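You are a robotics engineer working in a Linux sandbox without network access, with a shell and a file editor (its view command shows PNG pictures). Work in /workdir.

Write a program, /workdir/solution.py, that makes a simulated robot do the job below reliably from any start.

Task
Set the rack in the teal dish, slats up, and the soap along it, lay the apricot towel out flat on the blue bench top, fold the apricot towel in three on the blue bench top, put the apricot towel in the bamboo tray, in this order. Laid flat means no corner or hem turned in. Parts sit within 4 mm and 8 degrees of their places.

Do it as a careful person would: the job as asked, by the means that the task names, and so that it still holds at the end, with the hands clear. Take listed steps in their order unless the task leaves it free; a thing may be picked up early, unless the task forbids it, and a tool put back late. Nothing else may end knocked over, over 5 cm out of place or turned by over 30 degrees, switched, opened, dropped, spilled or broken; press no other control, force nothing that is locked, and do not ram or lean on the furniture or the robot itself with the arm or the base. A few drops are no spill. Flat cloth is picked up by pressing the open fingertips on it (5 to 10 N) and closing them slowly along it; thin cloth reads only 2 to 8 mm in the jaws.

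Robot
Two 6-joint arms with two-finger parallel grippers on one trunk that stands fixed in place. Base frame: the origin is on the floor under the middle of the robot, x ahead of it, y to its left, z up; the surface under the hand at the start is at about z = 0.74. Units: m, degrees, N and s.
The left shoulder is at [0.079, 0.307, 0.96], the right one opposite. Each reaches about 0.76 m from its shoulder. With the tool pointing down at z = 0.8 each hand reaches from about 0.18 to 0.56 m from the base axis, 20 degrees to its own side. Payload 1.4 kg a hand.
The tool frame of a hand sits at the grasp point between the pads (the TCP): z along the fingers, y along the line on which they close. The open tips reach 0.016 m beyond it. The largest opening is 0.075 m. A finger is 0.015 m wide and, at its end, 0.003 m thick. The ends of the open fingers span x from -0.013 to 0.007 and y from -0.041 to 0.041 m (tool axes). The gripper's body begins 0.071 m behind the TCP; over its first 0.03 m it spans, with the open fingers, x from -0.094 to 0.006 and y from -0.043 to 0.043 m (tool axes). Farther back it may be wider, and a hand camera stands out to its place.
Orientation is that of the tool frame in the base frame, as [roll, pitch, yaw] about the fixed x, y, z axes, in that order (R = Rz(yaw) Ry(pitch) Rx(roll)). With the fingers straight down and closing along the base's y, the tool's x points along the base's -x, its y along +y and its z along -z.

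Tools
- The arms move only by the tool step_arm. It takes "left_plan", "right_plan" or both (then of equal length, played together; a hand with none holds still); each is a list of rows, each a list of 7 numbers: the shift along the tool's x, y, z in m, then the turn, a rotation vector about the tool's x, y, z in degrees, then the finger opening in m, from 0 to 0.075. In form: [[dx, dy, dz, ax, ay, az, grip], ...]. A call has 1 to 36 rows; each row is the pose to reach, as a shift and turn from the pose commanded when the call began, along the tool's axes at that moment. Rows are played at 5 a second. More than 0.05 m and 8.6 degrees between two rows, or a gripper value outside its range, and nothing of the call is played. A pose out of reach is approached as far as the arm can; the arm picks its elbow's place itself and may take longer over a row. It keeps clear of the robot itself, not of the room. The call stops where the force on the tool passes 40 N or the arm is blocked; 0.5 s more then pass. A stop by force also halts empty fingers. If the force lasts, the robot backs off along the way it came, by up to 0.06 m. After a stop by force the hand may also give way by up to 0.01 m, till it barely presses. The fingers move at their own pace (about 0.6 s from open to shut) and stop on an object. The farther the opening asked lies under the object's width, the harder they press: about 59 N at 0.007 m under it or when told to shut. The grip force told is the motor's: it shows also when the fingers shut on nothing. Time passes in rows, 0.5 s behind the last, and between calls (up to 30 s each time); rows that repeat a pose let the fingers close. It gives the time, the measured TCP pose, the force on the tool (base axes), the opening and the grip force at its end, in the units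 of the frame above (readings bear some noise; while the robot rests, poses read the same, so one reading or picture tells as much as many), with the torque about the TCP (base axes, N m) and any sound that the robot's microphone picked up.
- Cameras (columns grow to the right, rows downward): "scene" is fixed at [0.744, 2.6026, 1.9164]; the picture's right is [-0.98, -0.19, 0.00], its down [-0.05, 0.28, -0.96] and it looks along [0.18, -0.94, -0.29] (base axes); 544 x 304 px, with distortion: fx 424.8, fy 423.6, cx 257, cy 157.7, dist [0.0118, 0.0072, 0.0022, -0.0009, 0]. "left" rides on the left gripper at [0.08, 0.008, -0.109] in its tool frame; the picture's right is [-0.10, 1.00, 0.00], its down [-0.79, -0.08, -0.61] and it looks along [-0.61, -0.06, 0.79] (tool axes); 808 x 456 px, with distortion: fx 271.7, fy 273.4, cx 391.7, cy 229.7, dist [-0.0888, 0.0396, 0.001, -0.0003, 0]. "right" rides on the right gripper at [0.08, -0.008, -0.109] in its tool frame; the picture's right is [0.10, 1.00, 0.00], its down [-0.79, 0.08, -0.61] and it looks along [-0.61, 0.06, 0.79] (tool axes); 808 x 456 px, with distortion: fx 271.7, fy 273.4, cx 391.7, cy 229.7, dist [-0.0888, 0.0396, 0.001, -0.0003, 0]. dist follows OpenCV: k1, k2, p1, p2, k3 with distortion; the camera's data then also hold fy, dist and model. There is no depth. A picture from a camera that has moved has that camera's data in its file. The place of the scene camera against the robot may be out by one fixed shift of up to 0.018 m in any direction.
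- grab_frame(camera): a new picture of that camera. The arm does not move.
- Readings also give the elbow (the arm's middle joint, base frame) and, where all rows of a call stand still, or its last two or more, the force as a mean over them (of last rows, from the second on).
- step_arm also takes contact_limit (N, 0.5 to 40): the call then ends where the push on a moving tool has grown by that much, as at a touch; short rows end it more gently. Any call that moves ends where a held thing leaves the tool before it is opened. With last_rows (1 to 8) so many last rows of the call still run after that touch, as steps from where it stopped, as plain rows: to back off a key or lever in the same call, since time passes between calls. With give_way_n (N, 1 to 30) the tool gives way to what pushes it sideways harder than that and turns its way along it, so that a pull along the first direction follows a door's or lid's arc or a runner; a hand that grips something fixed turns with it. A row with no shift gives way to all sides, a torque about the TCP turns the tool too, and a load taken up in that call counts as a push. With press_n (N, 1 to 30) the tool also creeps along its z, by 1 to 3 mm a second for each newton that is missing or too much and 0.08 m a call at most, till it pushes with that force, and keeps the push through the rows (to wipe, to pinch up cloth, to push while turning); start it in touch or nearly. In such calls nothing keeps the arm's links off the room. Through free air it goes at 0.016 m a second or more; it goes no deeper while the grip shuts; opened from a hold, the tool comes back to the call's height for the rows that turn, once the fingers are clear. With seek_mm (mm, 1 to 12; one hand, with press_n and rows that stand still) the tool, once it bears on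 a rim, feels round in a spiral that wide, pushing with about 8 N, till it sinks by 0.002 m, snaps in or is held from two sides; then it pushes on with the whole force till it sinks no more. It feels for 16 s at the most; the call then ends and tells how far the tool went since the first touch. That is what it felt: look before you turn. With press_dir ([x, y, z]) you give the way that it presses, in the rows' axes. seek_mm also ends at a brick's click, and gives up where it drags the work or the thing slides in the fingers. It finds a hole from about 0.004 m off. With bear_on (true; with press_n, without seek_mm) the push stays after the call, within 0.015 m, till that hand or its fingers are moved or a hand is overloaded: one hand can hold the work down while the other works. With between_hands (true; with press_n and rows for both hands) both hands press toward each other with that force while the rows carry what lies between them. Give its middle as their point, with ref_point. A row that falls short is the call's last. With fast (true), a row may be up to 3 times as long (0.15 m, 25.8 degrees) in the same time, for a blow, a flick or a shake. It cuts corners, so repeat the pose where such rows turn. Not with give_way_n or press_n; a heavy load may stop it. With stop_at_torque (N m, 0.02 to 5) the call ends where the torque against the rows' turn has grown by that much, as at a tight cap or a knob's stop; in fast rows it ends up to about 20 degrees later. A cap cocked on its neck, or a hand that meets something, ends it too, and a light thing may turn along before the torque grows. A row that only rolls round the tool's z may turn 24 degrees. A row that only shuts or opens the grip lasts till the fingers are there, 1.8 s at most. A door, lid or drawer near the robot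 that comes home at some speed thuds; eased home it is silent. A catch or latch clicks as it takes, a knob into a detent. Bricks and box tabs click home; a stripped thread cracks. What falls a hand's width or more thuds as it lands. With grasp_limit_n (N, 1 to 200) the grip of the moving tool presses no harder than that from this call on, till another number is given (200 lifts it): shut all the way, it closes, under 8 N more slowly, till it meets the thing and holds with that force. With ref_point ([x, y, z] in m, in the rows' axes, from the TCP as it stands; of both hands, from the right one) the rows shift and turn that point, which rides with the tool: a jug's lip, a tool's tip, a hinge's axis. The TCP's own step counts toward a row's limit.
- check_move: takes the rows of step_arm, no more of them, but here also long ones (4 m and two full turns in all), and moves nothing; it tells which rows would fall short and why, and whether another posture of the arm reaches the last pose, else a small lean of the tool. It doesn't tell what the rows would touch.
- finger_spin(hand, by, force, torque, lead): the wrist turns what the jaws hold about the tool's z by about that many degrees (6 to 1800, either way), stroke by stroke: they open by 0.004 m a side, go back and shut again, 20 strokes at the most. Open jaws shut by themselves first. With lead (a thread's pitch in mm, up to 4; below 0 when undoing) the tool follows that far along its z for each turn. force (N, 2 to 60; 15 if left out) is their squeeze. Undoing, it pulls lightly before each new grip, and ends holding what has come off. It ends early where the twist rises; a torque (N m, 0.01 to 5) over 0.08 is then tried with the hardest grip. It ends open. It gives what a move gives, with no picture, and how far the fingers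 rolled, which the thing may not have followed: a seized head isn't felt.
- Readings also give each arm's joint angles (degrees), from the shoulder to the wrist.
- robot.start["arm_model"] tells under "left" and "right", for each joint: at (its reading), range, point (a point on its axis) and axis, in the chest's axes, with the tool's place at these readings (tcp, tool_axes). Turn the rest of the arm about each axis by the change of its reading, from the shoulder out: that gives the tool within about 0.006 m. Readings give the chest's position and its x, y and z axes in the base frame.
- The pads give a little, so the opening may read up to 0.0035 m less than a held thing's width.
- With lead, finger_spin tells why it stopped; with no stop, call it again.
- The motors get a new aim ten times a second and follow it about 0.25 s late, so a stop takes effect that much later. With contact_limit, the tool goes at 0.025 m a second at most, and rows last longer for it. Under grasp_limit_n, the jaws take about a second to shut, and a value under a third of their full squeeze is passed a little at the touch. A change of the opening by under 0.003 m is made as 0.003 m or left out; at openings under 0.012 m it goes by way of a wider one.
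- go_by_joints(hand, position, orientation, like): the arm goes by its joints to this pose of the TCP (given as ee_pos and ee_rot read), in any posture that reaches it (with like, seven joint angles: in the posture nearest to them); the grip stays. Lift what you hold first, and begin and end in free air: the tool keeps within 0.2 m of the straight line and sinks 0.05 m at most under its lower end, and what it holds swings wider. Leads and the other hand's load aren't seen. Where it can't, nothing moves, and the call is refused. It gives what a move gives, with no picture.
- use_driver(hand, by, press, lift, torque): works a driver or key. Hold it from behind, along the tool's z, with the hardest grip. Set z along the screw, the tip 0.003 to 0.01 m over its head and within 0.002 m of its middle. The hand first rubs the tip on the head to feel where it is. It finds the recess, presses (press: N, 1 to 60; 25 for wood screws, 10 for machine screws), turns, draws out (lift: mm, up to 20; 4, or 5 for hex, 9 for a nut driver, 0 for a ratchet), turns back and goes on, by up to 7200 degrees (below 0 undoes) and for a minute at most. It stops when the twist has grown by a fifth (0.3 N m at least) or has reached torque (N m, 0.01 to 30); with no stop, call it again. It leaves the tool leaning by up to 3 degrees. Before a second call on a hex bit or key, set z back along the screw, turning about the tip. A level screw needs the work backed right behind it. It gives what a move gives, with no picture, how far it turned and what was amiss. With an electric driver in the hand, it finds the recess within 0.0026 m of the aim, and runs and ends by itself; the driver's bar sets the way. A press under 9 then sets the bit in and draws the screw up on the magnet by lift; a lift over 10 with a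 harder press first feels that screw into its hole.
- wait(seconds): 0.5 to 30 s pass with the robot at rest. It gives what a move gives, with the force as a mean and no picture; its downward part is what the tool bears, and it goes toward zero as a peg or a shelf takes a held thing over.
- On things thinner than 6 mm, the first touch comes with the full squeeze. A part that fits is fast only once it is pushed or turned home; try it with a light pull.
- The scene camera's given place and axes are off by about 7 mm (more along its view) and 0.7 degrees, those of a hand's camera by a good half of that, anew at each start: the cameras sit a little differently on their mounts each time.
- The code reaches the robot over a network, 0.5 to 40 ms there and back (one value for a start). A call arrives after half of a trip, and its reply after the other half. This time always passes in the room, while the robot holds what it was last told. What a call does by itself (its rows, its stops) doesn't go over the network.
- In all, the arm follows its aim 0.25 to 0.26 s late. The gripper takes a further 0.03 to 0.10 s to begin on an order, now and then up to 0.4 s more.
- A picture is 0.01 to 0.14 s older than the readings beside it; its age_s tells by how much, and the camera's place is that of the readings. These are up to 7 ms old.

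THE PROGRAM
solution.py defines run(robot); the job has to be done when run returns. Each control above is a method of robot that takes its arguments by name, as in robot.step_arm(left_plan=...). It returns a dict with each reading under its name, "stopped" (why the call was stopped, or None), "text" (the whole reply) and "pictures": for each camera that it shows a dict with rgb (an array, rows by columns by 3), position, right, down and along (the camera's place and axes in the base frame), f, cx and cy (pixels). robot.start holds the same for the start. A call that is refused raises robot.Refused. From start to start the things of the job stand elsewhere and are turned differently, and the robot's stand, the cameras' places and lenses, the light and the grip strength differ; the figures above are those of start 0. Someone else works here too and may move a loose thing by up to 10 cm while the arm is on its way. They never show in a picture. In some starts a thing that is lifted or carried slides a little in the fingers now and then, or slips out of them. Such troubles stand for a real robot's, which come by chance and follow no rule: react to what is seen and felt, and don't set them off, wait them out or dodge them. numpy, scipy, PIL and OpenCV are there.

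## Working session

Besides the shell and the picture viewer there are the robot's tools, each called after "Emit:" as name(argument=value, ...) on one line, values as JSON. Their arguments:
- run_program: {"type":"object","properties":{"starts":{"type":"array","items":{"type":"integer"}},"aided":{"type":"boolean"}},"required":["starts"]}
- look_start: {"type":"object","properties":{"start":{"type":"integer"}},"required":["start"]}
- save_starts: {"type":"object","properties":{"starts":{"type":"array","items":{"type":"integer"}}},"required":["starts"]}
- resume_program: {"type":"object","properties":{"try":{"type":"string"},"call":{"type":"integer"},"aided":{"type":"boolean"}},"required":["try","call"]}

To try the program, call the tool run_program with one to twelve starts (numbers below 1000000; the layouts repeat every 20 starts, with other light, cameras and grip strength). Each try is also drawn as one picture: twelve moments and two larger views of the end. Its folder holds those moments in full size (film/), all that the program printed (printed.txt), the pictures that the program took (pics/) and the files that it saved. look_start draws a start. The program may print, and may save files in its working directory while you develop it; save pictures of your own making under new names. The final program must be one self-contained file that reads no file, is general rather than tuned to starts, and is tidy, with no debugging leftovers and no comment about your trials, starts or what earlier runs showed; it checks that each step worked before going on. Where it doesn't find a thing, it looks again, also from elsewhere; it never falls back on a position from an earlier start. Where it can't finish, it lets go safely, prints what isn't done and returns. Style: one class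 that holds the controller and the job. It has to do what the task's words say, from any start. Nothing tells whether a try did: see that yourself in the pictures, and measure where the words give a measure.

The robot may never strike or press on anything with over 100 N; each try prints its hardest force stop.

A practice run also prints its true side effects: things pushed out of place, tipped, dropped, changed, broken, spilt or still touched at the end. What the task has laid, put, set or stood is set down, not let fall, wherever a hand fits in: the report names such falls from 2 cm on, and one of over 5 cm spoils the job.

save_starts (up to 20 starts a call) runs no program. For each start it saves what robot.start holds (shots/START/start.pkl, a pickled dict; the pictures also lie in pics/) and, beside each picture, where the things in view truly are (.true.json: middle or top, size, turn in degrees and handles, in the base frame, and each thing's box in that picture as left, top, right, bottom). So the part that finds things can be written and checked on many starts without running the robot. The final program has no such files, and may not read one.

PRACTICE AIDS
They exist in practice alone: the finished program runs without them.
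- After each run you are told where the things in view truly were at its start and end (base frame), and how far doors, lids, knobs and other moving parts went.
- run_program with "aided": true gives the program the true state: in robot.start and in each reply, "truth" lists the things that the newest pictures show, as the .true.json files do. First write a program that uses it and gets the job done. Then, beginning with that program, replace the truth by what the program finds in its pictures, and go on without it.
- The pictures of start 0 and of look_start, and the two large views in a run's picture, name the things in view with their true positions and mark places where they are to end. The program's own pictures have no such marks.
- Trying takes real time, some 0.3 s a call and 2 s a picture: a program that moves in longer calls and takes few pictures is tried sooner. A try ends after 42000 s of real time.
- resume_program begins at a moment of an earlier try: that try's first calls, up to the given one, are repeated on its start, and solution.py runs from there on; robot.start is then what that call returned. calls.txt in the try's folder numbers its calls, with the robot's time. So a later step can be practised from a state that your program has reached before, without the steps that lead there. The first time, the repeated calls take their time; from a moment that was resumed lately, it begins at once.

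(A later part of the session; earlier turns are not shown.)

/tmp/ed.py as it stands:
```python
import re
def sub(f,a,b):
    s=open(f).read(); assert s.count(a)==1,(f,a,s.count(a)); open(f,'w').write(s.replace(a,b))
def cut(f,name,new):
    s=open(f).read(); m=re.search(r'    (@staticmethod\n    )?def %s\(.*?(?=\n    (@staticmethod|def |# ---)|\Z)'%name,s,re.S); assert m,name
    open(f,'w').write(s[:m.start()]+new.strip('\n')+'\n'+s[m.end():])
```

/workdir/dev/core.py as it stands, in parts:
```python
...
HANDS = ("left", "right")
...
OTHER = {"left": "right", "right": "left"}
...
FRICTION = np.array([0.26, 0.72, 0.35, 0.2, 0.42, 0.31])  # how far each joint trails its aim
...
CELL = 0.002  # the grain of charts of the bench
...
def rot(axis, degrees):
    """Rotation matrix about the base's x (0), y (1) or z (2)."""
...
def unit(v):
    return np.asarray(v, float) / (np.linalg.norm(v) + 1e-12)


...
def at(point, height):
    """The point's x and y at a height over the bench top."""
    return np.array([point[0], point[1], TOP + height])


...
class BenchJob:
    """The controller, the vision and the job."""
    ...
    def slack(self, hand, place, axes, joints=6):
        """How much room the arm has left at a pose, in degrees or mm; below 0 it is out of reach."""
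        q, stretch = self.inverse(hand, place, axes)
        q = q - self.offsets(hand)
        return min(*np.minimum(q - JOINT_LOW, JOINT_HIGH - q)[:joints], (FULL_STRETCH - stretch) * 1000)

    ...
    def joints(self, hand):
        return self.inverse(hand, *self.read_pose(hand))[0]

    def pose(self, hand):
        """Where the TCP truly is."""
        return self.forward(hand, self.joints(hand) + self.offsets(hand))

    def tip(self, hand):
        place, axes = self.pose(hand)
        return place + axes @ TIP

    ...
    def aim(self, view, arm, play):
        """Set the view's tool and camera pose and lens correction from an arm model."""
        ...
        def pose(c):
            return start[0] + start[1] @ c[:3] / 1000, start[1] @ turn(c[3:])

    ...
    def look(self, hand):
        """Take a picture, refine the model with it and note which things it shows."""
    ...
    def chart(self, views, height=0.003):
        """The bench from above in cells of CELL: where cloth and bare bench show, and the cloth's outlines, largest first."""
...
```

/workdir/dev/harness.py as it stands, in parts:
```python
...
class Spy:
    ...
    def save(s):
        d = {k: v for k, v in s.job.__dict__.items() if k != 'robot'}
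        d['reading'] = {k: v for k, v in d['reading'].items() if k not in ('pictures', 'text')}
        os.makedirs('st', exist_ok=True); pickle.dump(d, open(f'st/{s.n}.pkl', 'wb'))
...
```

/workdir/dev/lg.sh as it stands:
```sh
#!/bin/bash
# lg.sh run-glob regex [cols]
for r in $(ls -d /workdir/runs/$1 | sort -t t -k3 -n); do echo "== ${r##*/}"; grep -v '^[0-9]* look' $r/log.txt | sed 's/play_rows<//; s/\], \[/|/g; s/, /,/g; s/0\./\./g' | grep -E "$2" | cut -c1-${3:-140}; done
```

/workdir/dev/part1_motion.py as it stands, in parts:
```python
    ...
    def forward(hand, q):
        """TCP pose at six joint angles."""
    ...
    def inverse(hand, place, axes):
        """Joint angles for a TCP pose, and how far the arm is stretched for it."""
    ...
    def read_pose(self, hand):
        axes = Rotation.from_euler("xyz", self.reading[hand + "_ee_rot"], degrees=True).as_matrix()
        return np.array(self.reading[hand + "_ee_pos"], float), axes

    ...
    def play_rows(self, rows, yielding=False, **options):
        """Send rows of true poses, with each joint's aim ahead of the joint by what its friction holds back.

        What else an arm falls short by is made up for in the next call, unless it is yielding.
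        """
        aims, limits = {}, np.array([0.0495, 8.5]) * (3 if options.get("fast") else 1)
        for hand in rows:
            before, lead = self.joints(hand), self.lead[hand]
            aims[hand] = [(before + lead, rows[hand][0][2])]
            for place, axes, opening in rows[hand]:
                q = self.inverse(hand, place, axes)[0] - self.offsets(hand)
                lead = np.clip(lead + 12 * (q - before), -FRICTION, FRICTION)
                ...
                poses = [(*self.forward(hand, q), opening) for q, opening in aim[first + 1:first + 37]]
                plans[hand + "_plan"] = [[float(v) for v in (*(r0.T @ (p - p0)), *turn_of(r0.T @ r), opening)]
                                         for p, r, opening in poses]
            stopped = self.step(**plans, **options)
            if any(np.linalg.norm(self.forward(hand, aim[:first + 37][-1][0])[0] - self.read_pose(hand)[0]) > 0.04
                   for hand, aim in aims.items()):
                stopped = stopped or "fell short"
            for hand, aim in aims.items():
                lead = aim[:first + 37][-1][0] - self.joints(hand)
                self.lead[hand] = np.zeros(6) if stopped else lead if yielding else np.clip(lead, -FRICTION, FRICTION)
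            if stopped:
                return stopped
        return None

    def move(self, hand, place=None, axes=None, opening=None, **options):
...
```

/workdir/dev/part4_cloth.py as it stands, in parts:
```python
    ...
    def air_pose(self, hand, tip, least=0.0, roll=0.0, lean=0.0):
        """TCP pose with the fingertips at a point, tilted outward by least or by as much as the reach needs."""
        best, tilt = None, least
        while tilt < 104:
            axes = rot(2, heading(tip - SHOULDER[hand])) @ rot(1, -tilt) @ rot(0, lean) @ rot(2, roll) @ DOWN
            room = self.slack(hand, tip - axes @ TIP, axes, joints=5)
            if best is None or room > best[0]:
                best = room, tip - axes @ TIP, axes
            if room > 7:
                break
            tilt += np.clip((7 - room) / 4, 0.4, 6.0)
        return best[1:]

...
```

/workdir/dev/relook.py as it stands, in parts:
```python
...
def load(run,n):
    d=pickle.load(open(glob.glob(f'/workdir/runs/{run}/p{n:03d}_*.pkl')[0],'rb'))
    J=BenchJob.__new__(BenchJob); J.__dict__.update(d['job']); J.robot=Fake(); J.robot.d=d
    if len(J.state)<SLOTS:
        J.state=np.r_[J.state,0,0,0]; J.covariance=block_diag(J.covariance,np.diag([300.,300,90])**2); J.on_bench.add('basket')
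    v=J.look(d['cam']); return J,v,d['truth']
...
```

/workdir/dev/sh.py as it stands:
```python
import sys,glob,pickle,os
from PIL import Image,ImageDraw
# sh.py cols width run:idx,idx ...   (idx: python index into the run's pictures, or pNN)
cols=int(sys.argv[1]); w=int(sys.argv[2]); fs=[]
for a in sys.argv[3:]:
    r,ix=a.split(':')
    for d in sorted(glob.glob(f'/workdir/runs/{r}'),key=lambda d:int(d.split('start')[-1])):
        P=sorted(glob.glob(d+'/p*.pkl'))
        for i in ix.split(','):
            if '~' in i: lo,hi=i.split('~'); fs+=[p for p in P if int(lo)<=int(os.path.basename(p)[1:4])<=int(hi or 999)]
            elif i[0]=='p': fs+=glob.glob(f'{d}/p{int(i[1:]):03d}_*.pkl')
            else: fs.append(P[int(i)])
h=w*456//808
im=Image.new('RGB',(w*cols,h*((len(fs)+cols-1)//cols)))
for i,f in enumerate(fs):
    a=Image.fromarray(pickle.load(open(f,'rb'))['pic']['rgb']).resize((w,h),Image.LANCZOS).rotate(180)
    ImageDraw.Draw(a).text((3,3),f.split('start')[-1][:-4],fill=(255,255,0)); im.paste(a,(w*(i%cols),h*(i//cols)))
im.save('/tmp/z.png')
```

View /workdir/runs/032_start147/film.png

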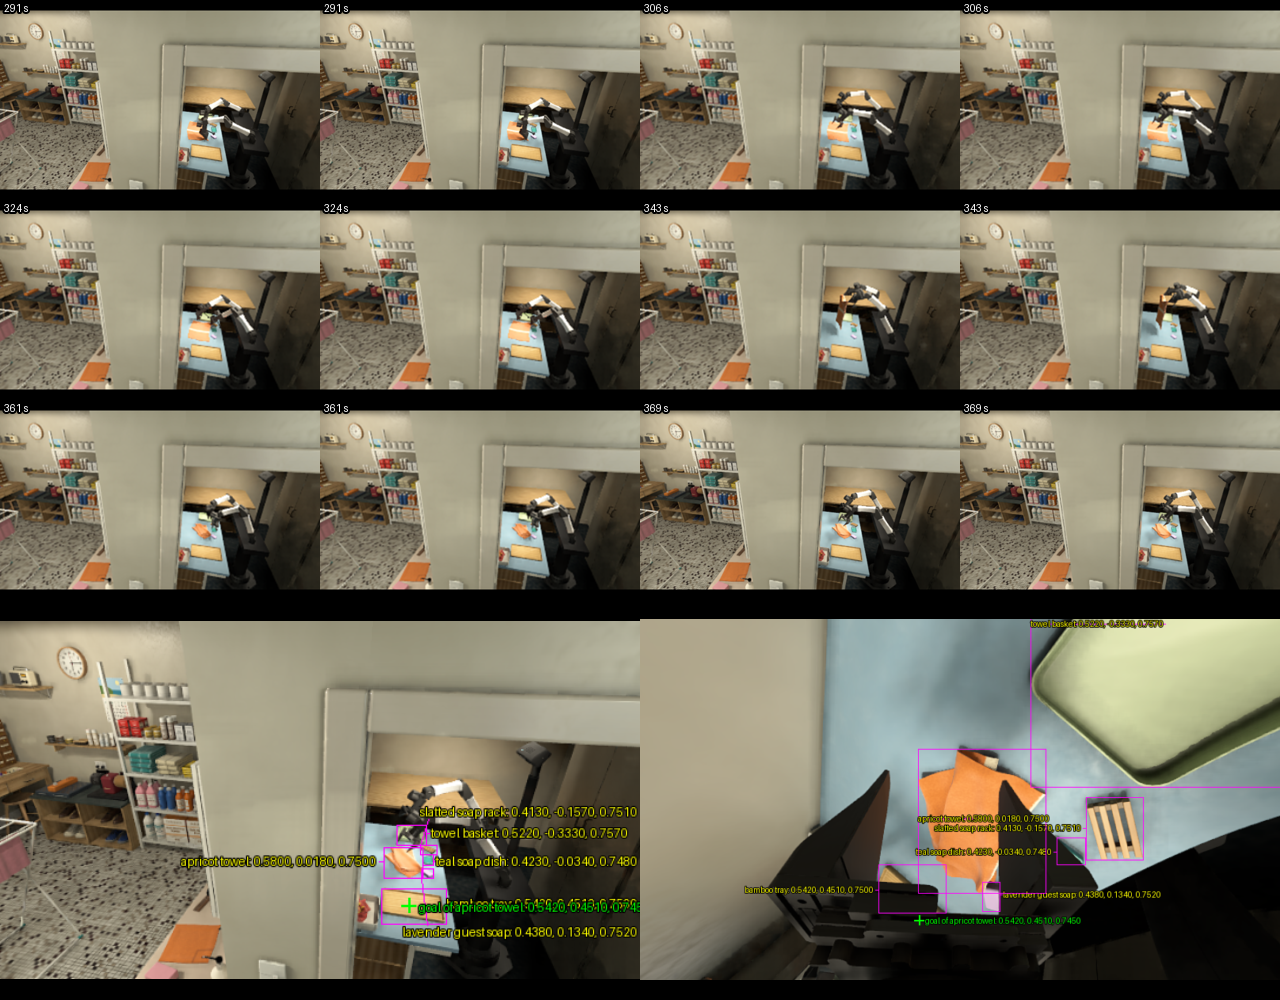

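```bash
cd /workdir/dev; PYTHONPATH=$PYTHONPATH:. python3 - <<'E'
import core,pickle,numpy as np
from core import *
np.set_printoptions(precision=1,suppress=True,linewidth=200)
for r,ns in (('030',range(190,205,2)),('031',range(187,195)),('032',range(189,197))):
  print(r)
  for n in ns:
    J=BenchJob.__new__(BenchJob); J.__dict__.update(pickle.load(open(f'/workdir/runs/{r}_start147/st/{n}.pkl','rb')))
    print(n,*[f"{h[0]} {J.joints(h)} lead {J.lead[h]} sl {J.slack(h,*J.pose(h)):.0f}" for h in HANDS], J.reading['right_ft_torque'])
E
```

```text
030
190 l [47.8 44.4 81.4  2.9 88.8 -7.5] lead [-0.5 -0.8  0.4 -0.1  0.3 -0.8] sl 74 r [12.7 67.  35.5 40.  95.5  7.1] lead [ 0.2 -1.6  2.7 -3.3 -1.2 -1. ] sl 6 [0.01, 0.05, -0.15]
192 l [38.7 23.6 75.4 29.9 88.4 -8.6] lead [-0.3 -1.3  0.5 -0.6  1.6  0.3] sl 58 r [ 17.9  55.2  28.7  44.7 104.6  24.5] lead [ 0.1 -5.   9.4 -7.1  0.1  1.3] sl 1 [-0.07, 0.0, 0.1]
194 l [ 27.1  27.3  36.2  62.8  73.4 -23.9] lead [-0.2 -3.5  4.8 -3.6  0.7 -0.2] sl 5 r [ 21.4  46.2  20.6  48.1 113.1  45.7] lead [  0.1  -8.3  16.7 -10.5   0.2   0.9] sl -3 [-0.1, 0.01, 0.11]
196 l [ 14.4  26.2  35.2  58.1  59.3 -66. ] lead [-0.4 -3.6  5.2 -3.6  0.8 -0.6] sl 4 r [ 25.7  42.6  17.6  57.4 119.6  84.8] lead [  0.2 -10.6  20.7 -12.7   0.3   1.2] sl -4 [-0.15, 0.04, 0.08]
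198 l [ 12.4  32.7  33.7  51.9  60.  -68.9] lead [-0.6 -2.3  4.6 -3.1  0.9 -0.7] sl 3 r [ 24.9  47.4  23.2  42.3 119.4  83.5] lead [ -0.4  -6.9  14.5 -10.   -0.6   0.8] sl -2 [-0.14, 0.11, 0.0]
200 l [ 21.3  34.   40.9  83.   64.6 -61.6] lead [ 0.1 -2.7  4.2 -1.8  0.6  1.2] sl 5 r [ 27.   43.1  30.9  86.3 117.3  90.3] lead [ 0.1 -5.1  9.3 -5.6 -0.3 -0.2] sl 2 [0.03, -0.13, 0.07]
202 l [ 13.4  58.6  33.4  64.6  62.7 -71.5] lead [-0.7 -3.2  7.6 -5.   0.1  0.5] sl 3 r [ 24.3  64.4  31.3  53.5 117.9  86.5] lead [-0.2 -2.2  6.9 -6.8  0.1 -0.4] sl 2 [-0.03, 0.13, -0.05]
204 l [ 20.8  41.2  94.2  24.1  64.8 -62.6] lead [-0.1  0.2  1.9 -1.2  0.4  1.3] sl 55 r [ 26.   70.8  36.7  73.7 115.5  90. ] lead [ 0.3 -0.1  2.7 -2.1 -0.3 -0.4] sl 7 [0.03, -0.13, 0.06]
031
187 l [46.4 45.2 79.2  4.1 88.3 -8. ] lead [-0.4 -0.7  0.8 -0.4  0.7 -0.3] sl 73 r [13.8 68.2 35.5 36.1 98.4 12.1] lead [ 0.1 -1.7  2.5 -3.4 -0.7 -0.3] sl 6 [0.02, -0.04, -0.03]
188 l [37.3 24.8 73.5 29.9 88.7 -8.1] lead [-0.3 -0.9  0.   0.1  1.3  0.4] sl 58 r [ 18.9  56.5  29.2  40.5 108.1  30.8] lead [ 0.1 -4.8  9.1 -7.1  0.5  0.5] sl 1 [-0.04, 0.02, 0.04]
189 l [ 26.   25.8  39.2  59.5  72.7 -24.4] lead [ 0.2 -1.9  2.2 -1.5  1.1 -0.3] sl 8 r [ 22.4  50.   19.3  48.1 116.7  52.4] lead [  0.2 -11.2  18.4 -12.5   0.3   0.5] sl -3 [-0.06, 0.09, 0.04]
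190 l [ 13.8  25.   37.3  56.7  58.7 -65.3] lead [ 0.3 -2.3  3.  -2.3  1.4 -1.2] sl 6 r [ 26.4  42.6  16.5  57.5 121.9  89.6] lead [  0.3 -10.1  21.1 -12.1   0.6   0.5] sl -4 [0.03, -0.04, 0.08]
191 l [ 11.8  31.4  35.9  50.5  59.3 -68.5] lead [ 0.  -1.   2.4 -1.7  1.6 -1.1] sl 5 r [ 25.4  52.4  16.6  47.8 121.5  88.8] lead [ -0.1 -13.2  21.8 -15.5  -0.1   0. ] sl -4 [-0.06, 0.1, 0.04]
192 l [ 21.1  33.   42.4  82.   64.1 -61.7] lead [ 0.4 -1.7  2.6 -0.8  1.1  1.4] sl 6 r [ 27.7  42.   31.1  86.7 119.1  93.1] lead [ 0.2 -5.  10.  -6.2  0.  -0.1] sl 1 [0.07, -0.07, 0.06]
193 l [ 13.3  57.5  36.2  62.3  62.1 -70.9] lead [-0.5 -2.2  4.8 -2.8  0.7 -0.1] sl 5 r [ 25.   63.5  34.6  51.3 120.2  91.3] lead [-0.3 -0.9  3.  -3.7  0.1 -0.4] sl 5 [-0.03, 0.04, -0.01]
194 l [ 21.   40.9  94.8  22.9  64.5 -62.2] lead [-0.2  0.5  0.3  0.   0.4  0.3] sl 56 r [ 26.8  71.5  36.5  76.  117.1  92.9] lead [ 0.1  0.   0.3 -0.2 -0.  -0.2] sl 7 [0.0, -0.03, -0.01]
032
189 l [47.7 44.8 80.4  4.2 88.5 -7.7] lead [-0.6 -1.2  1.2 -1.3  0.6 -0.6] sl 73 r [12.8 67.4 34.7 40.1 95.9  8.3] lead [ 0.3 -2.   3.7 -3.8 -0.9 -0.7] sl 5 [0.02, -0.02, -0.13]
190 l [38.7 24.7 73.3 31.5 88.4 -8.6] lead [-0.5 -2.3  2.3 -2.2  1.6  0.4] sl 56 r [ 17.9  55.3  28.6  44.2 105.1  26.4] lead [ 0.3 -5.   9.8 -7.1  0.2  0.9] sl 1 [-0.09, 0.1, 0.13]
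191 l [ 27.2  30.6  30.   66.1  73.4 -23.8] lead [-0.5 -6.8 11.  -7.   0.7 -0.4] sl 0 r [ 21.3  47.1  17.8  49.6 113.3  47.2] lead [  0.4  -9.1  19.7 -12.1   0.3   1. ] sl -4 [-0.1, -0.02, 0.07]
192 l [ 14.9  30.2  27.5  62.5  60.  -65.7] lead [-0.9 -7.5 12.9 -8.   0.1 -0.8] sl -1 r [ 25.6  43.7  16.2  58.8 119.6  87.2] lead [  0.3 -11.8  22.4 -14.1   0.3   0.9] sl -4 [-0.15, 0.03, 0.18]
193 l [ 12.7  37.2  25.   57.1  60.4 -69.2] lead [-1.  -6.8 13.3 -8.3  0.5 -0.3] sl -2 r [ 24.7  48.1  20.7  41.9 119.2  85.9] lead [-0.2 -7.6 16.9 -9.3 -0.4  0.3] sl -3 [0.0, -0.13, 0.05]
194 l [ 21.8  36.3  36.2  85.4  65.  -61.5] lead [-0.3 -5.   8.8 -4.2  0.3  1.3] sl 3 r [ 26.9  44.1  30.4  87.6 117.3  92.3] lead [ 0.3 -6.1 10.1 -6.8 -0.3 -0.2] sl 0 [-0.02, -0.06, 0.01]
195 l [ 13.7  59.8  30.7  66.7  63.  -71.3] lead [-0.9 -4.4 10.3 -7.1 -0.2  0.4] sl 1 r [ 24.1  63.2  34.8  51.8 117.9  88.3] lead [-0.  -1.2  3.7 -5.1  0.1 -0.2] sl 5 [0.02, 0.14, -0.02]
196 l [ 21.1  41.4  93.9  25.   65.2 -62.6] lead [-0.3  0.   0.3 -0.2  0.1  0.3] sl 55 r [ 26.   72.3  33.8  76.2 115.4  92.1] lead [ 0.3 -0.5  0.3 -0.2 -0.2 -0.3] sl 4 [0.03, -0.08, 0.02]
```

```bash
cd /workdir/dev; python3 - <<'E'
from ed import *
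sub('part1_motion.py','''                lead = aim[:first + 37][-1][0] - self.joints(hand)
                self.lead[hand] = np.zeros(6) if stopped else lead if yielding else np.clip(lead, -FRICTION, FRICTION)
            if stopped:
                return stopped
        return None
''','''                self.lead[hand] = np.zeros(6) if stopped else self.lead_left(hand, aim[:first + 37][-1][0], yielding)
            if stopped:
                return stopped
        return None

    def lead_left(self, hand, aim, yielding):
        """How far an aim is taken to lie ahead of the joints: by their friction, and by the pull of cloth between the hands."""
        place, axes = self.read_pose(hand)
        outward = unit(place - self.read_pose(OTHER[hand])[0])
        held_back = max(0.0, (self.forward(hand, aim)[0] - place) @ outward) if yielding else 0.0
        free = self.inverse(hand, place + held_back * outward, axes)[0]
        return free - self.joints(hand) + np.clip(aim - free, -FRICTION, FRICTION)
''')
sub('part1_motion.py','''        What else an arm falls short by is made up for in the next call, unless it is yielding.''','''        What else an arm falls short by is made up for in the next call; yielding arms don't pull against each other for it.''')
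sub('part4_cloth.py','''            if room > 7:
                break
            tilt += np.clip((7 - room) / 4, 0.4, 6.0)''','''            if room > 10:
                break
            tilt += np.clip((10 - room) / 4, 0.4, 6.0)''')
E
cat g_common.py /tmp/m.py > m.py; ./build.sh m.py; cat /tmp/d4.py | head -40
```

```text
import sys; sys.path.insert(0,'/tmp')
from d1 import *
class E(D):
    quiet=True
    def note(s,*a):
        if not s.quiet: D.note(s,*a)
    def chart(s,v,h=0): return None
    def corners_in(s,c,b=0): return []
    def inspect(s,m,d,h=0):
        try: BenchJob.inspect(s,m,d,h)
        except AttributeError: pass
    @staticmethod
    def measure(c): return None
for s in [int(a) for a in sys.argv[2:]] or range(20):
    J,T=layout(s,E); J.quiet=sys.argv[1]=='q'; site=J.site(); t=flat(site); print('layout',s,site[:2])
    J.inspect(t.middle,.26); J.rows=0
    J.fold(t); print('  sim',J.rows/5,'gap %.3f'%J.worst)
```

Emit:
resume_program(try="021_start147", call=160, aided=true)

```text
start 147: the program ran to its end; ended at 493 s after 116 calls; force stops 0; side effects: none; picture: runs/033_start147/film.png
truly, at the start (base frame, m): teal soap dish middle [0.423, -0.034, 0.748], turned -88.0 degrees; slatted soap rack middle [0.422, -0.153, 0.751], turned 151.0 degrees; lavender guest soap middle [0.438, 0.134, 0.752], turned 132.0 degrees; apricot towel middle [0.521, -0.329, 0.76], its own corners [[0.439, -0.226, 0.769], [0.42, -0.405, 0.747], [0.593, -0.435, 0.782], [0.622, -0.247, 0.747]], 31% lying open; blue bench top top [0.678, 0.12, 0.74], turned -90.0 degrees; guest tray top [0.542, 0.451, 0.745], turned -90.0 degrees; towel basket middle [0.523, -0.33, 0.757], turned -96.0 degrees
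truly, at the end (base frame, m): teal soap dish middle [0.423, -0.034, 0.748], turned -88.0 degrees; slatted soap rack middle [0.413, -0.158, 0.751], turned 144.0 degrees; lavender guest soap middle [0.438, 0.134, 0.752], turned 132.0 degrees; apricot towel middle [0.571, 0.049, 0.75], its own corners [[0.467, 0.17, 0.744], [0.521, -0.079, 0.748], [0.684, -0.068, 0.743], [0.614, 0.18, 0.743]], 40% lying open; blue bench top top [0.678, 0.12, 0.74], turned -90.0 degrees; guest tray top [0.542, 0.451, 0.745], turned -90.0 degrees; towel basket middle [0.522, -0.333, 0.757], turned -96.0 degrees; bamboo tray middle [0.542, 0.451, 0.75], turned -90.0 degrees
276 w 0.035 0.0749 sim 493.5 real 1364
```

```bash
cd /workdir/dev; ./lg.sh '033*' 'lead_edge|stroke|inspect |TRIAL|back|edge|press<trial|^[0-9. ]*trial' 150 | tail -56 | sed 's/box.*//; s/F\[[^]]*\]//g; s/sweep<lead_edge<fold//' | cut -c1-140; python3 sh.py 4 400 '033*:205~999'
```

```text
189 332.5  10 L[ .485 -.14   .109] w.0036  R[ .696 -.163  .107] w.0033  
  ## stroke 189 LA24 RB17 [[471,-122,101|695,-176,95|763,194,3|500,225,3]] 
190 335.4  12 L[ .502 -.032  .281] w.0036  R[ .69  -.117  .273] w.0033  
  ## stroke 190 LA23 RB15 [[484,-19,272|692,-127,262|765,126,3|509,176,3]] 
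191 338.2  11 L[.514 .049 .428] w.0036  R[ .659 -.103  .433] w.0033  
  ## stroke 191 LA21 RB13 [[499,62,418|662,-109,422|665,-125,18|521,85,17]] 
192 341.5  14 L[.571 .127 .485] w.0036  R[ .621 -.079  .491] w.0033  
  ## stroke 192 LA16 RB14 [[570,141,477|621,-78,477|635,-104,78|603,153,75]] 
193 345.2  14 L[.626 .139 .452] w.0036  R[ .669 -.066  .467] w.0033  
  ## stroke 193 LA13 RB14 [[625,151,446|670,-63,453|685,-103,55|641,151,44]] 
194 349.1  17 L[.492 .104 .3  ] w.0036  R[ .545 -.092  .315] w.0033  
  ## stroke 194 LA22 RB17 [[489,126,301|539,-94,299|693,-105,3|642,155,3]] 
195 352.9  16 L[.612 .139 .155] w.0036  R[ .666 -.065  .156] w.0033  
  ## stroke 195 LA16 RB18 [[611,155,158|660,-70,139|693,-105,3|642,155,3]] 
196 356.2  14 L[.498 .105 .029] w.0036  R[ .553 -.091  .029] w.0030  
  ## stroke 196 LA23 RB21 [[498,128,32|541,-102,14|693,-105,3|642,154,3]] 
  ## stroke 198 [[465,119,28|526,-113,3|693,-105,3|642,154,3]] 
199 363.0 views_of<inspect 13 L[.373 .216 .301] w.0749  R[ .377 -.183  .305] w.0749  
202 367.1 views_of<inspect 14 L[.625 .223 .221] w.0749  R[ .624 -.181  .223] w.0749  
  ## inspect 204 mid [.591 .011] yaw 15 span .290 depth .175 ext [.183 .294] area .0475 diag .312 flat False TRUE .41 top 29 diag 320 291 [[
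  ## edge [.552 .154 .74 ] [.553 .151 .74 ]
209 376.6 press<trial 8 L[.555 .139 .002] w.0502  
210 378.8 trial 8 L[.565 .129 .005] w.0043  
  ## TRIAL 213 15 45 .0043 LA80 [[510,130,37|524,-110,3|690,-102,3|634,158,3]] .38
214 383.7 trial 7 L[.555 .134 .015] w.0043  
  ## back 216 [[486,130,3|524,-110,3|690,-102,3|634,157,3]] .41
  ## edge [.551 .16  .74 ] [.553 .151 .74 ]
221 394.6 press<trial 8 L[.552 .154 .007] w.0399  
222 402.5 trial 10 L[ .57   .128 -.004] w.0046  
  ## TRIAL 225 35 35 .004 LA95 [[485,131,28|525,-116,3|691,-104,3|637,149,3]] .38
226 407.3 trial 6 L[.555 .14  .014] w.0040  
  ## back 228 [[461,121,31|525,-116,4|691,-104,3|630,154,3]] .41
  ## edge [.551 .16  .74 ] [.553 .151 .74 ]
233 417.8 press<trial 8 L[.552 .144 .004] w.0498  
234 425.1 trial 8 L[ .56   .137 -.001] w.0079  
  ## TRIAL 237 20 20 .0056 LA80 [[487,138,43|523,-108,5|689,-98,3|632,159,3]] .38
238 429.8 trial 6 L[.553 .138 .011] w.0056  
  ## back 240 [[462,135,29|524,-108,5|689,-98,3|633,158,3]] .41
  ## edge [.548 .17  .74 ] [.553 .151 .74 ]
245 439.9 press<trial 8 L[.55  .154 .001] w.0505  
246 442.1 trial 8 L[ .558  .146 -.002] w.0050  
  ## TRIAL 249 15 45 .003 LA83 [[490,142,47|524,-104,5|687,-95,3|629,162,3]] .38
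250 446.8 trial 6 L[.553 .147 .016] w.0030  
  ## back 252 [[463,140,28|524,-104,5|687,-95,3|629,162,3]] .41
  ## edge [.547 .173 .74 ] [.553 .151 .74 ]
257 457.8 press<trial 8 L[.546 .165 .006] w.0399  
258 465.4 trial 10 L[ .564  .141 -.005] w.0040  
  ## TRIAL 261 35 35 .004 LA88 [[481,137,48|525,-107,4|688,-97,3|632,156,3]] .38
262 47.1 trial 6 L[.549 .154 .011] w.0040  
  ## back 264 [[459,136,30|526,-107,5|689,-96,3|627,161,3]] .42
  ## edge [.548 .172 .74 ] [.553 .151 .74 ]
269 48.6 press<trial 8 L[.561 .137 .005] w.0597  
270 484.0 trial 10 L[.567 .129 .002] w.0092  
  ## TRIAL 273 0 0 .0089 LD54 [[472,135,66|531,-91,7|691,-57,3|565,144,48]] .32
274 489.0 trial 7 L[.557 .15  .022] w.0089  
  ## back 276 [[472,178,4|526,-71,8|689,-60,3|619,188,3]] .4
```

View /tmp/z.png

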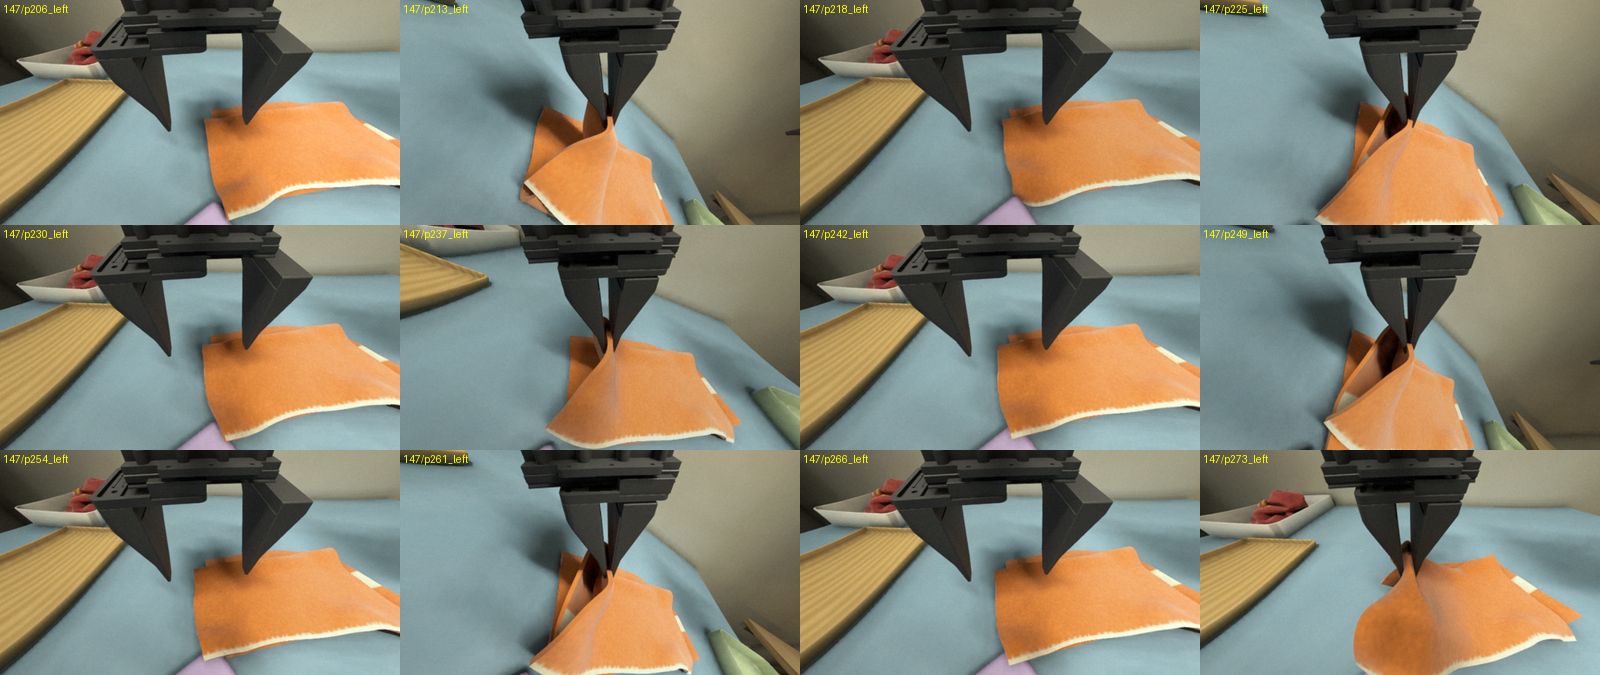

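```bash
cd /workdir/dev; cat /tmp/t7.py; cat > /tmp/t10.py <<'E'
import core,pickle,numpy as np,sys,glob
from core import *
from PIL import Image
ims=[]
for n in (213,225,237,249,261,273):
    d=pickle.load(open(glob.glob(f'/workdir/runs/033_start147/p{n}_*.pkl')[0],'rb'))
    J=BenchJob.__new__(BenchJob); J.__dict__.update(d['job'])
    J.robot=SimpleNamespace(grab_frame=lambda camera:dict(pictures={camera:d['pic']}))
    v=J.look('left'); c=J.chart([v])
    a=rot(2,15); end=at((.55,.16),0)
    im=np.zeros((*c.cloth.shape,3),np.uint8); im[c.cloth>0]=(240,140,60); im[c.bare]=(70,110,150)
    P=np.array([end+i*a[:,0]+j*a[:,1] for i in np.arange(-.08,.081,.02) for j in np.arange(-.06,.001,.02)])
    ix=np.round((P[:,:2]-c.origin)/CELL).astype(int); im[ix[:,0],ix[:,1]]=255
    t=np.round((J.tip('left')[:2]-c.origin)/CELL).astype(int); im[t[0]-1:t[0]+2,t[1]-1:t[1]+2]=(255,0,0)
    m=ix.mean(0).astype(int); ims.append(cv2.resize(im[m[0]-70:m[0]+90,m[1]-70:m[1]+60][::-1,::-1],None,fx=2,fy=2,interpolation=0))
Image.fromarray(np.hstack(ims)).save('/tmp/z.png')
E
PYTHONPATH=$PYTHONPATH:. python3 /tmp/t10.py
```

```text
from relook import *
from PIL import Image
import sys
def chartpic(c):
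    im=np.zeros(c.cloth.shape+(3,),np.uint8); im[c.bare]=(70,110,170); im[c.cloth>0]=(255,140,40); return im[::-1,::-1]
if __name__=='__main__':
    ims=[]
    for a in sys.argv[1:]:
        r,ns=a.split(':'); vs=[]
        for n in ns.split(','): J,v,T=load(r,int(n)); vs.append(v)
        c=J.chart(vs); w=J.measure(c); ims.append(chartpic(c))
        print(a,w and ('%.3f %.3f %.4f %.3f'%(w.span,w.depth,w.area,w.diagonal),J.lies_flat(w),[round(float(J.distance(k,np.array(list(w.corners.values()))).min()),3) for k in STANDING]),T['apricot towel']['lies_open'])
        if '96' in r:
            for v in vs:
                p=J.project(v,np.mean(T['apricot towel']['own_corners'],0)+np.outer(np.arange(-.03,.031,.01),[0,1,0])); print((J.sample(v.relative,p[None])[0]*100).round().astype(int).tolist())
    while len(ims)%3: ims.append(ims[0]*0)
    Image.fromarray(np.vstack([np.hstack(ims[i:i+3]) for i in range(0,len(ims),3)])).save('/tmp/z.png')
```

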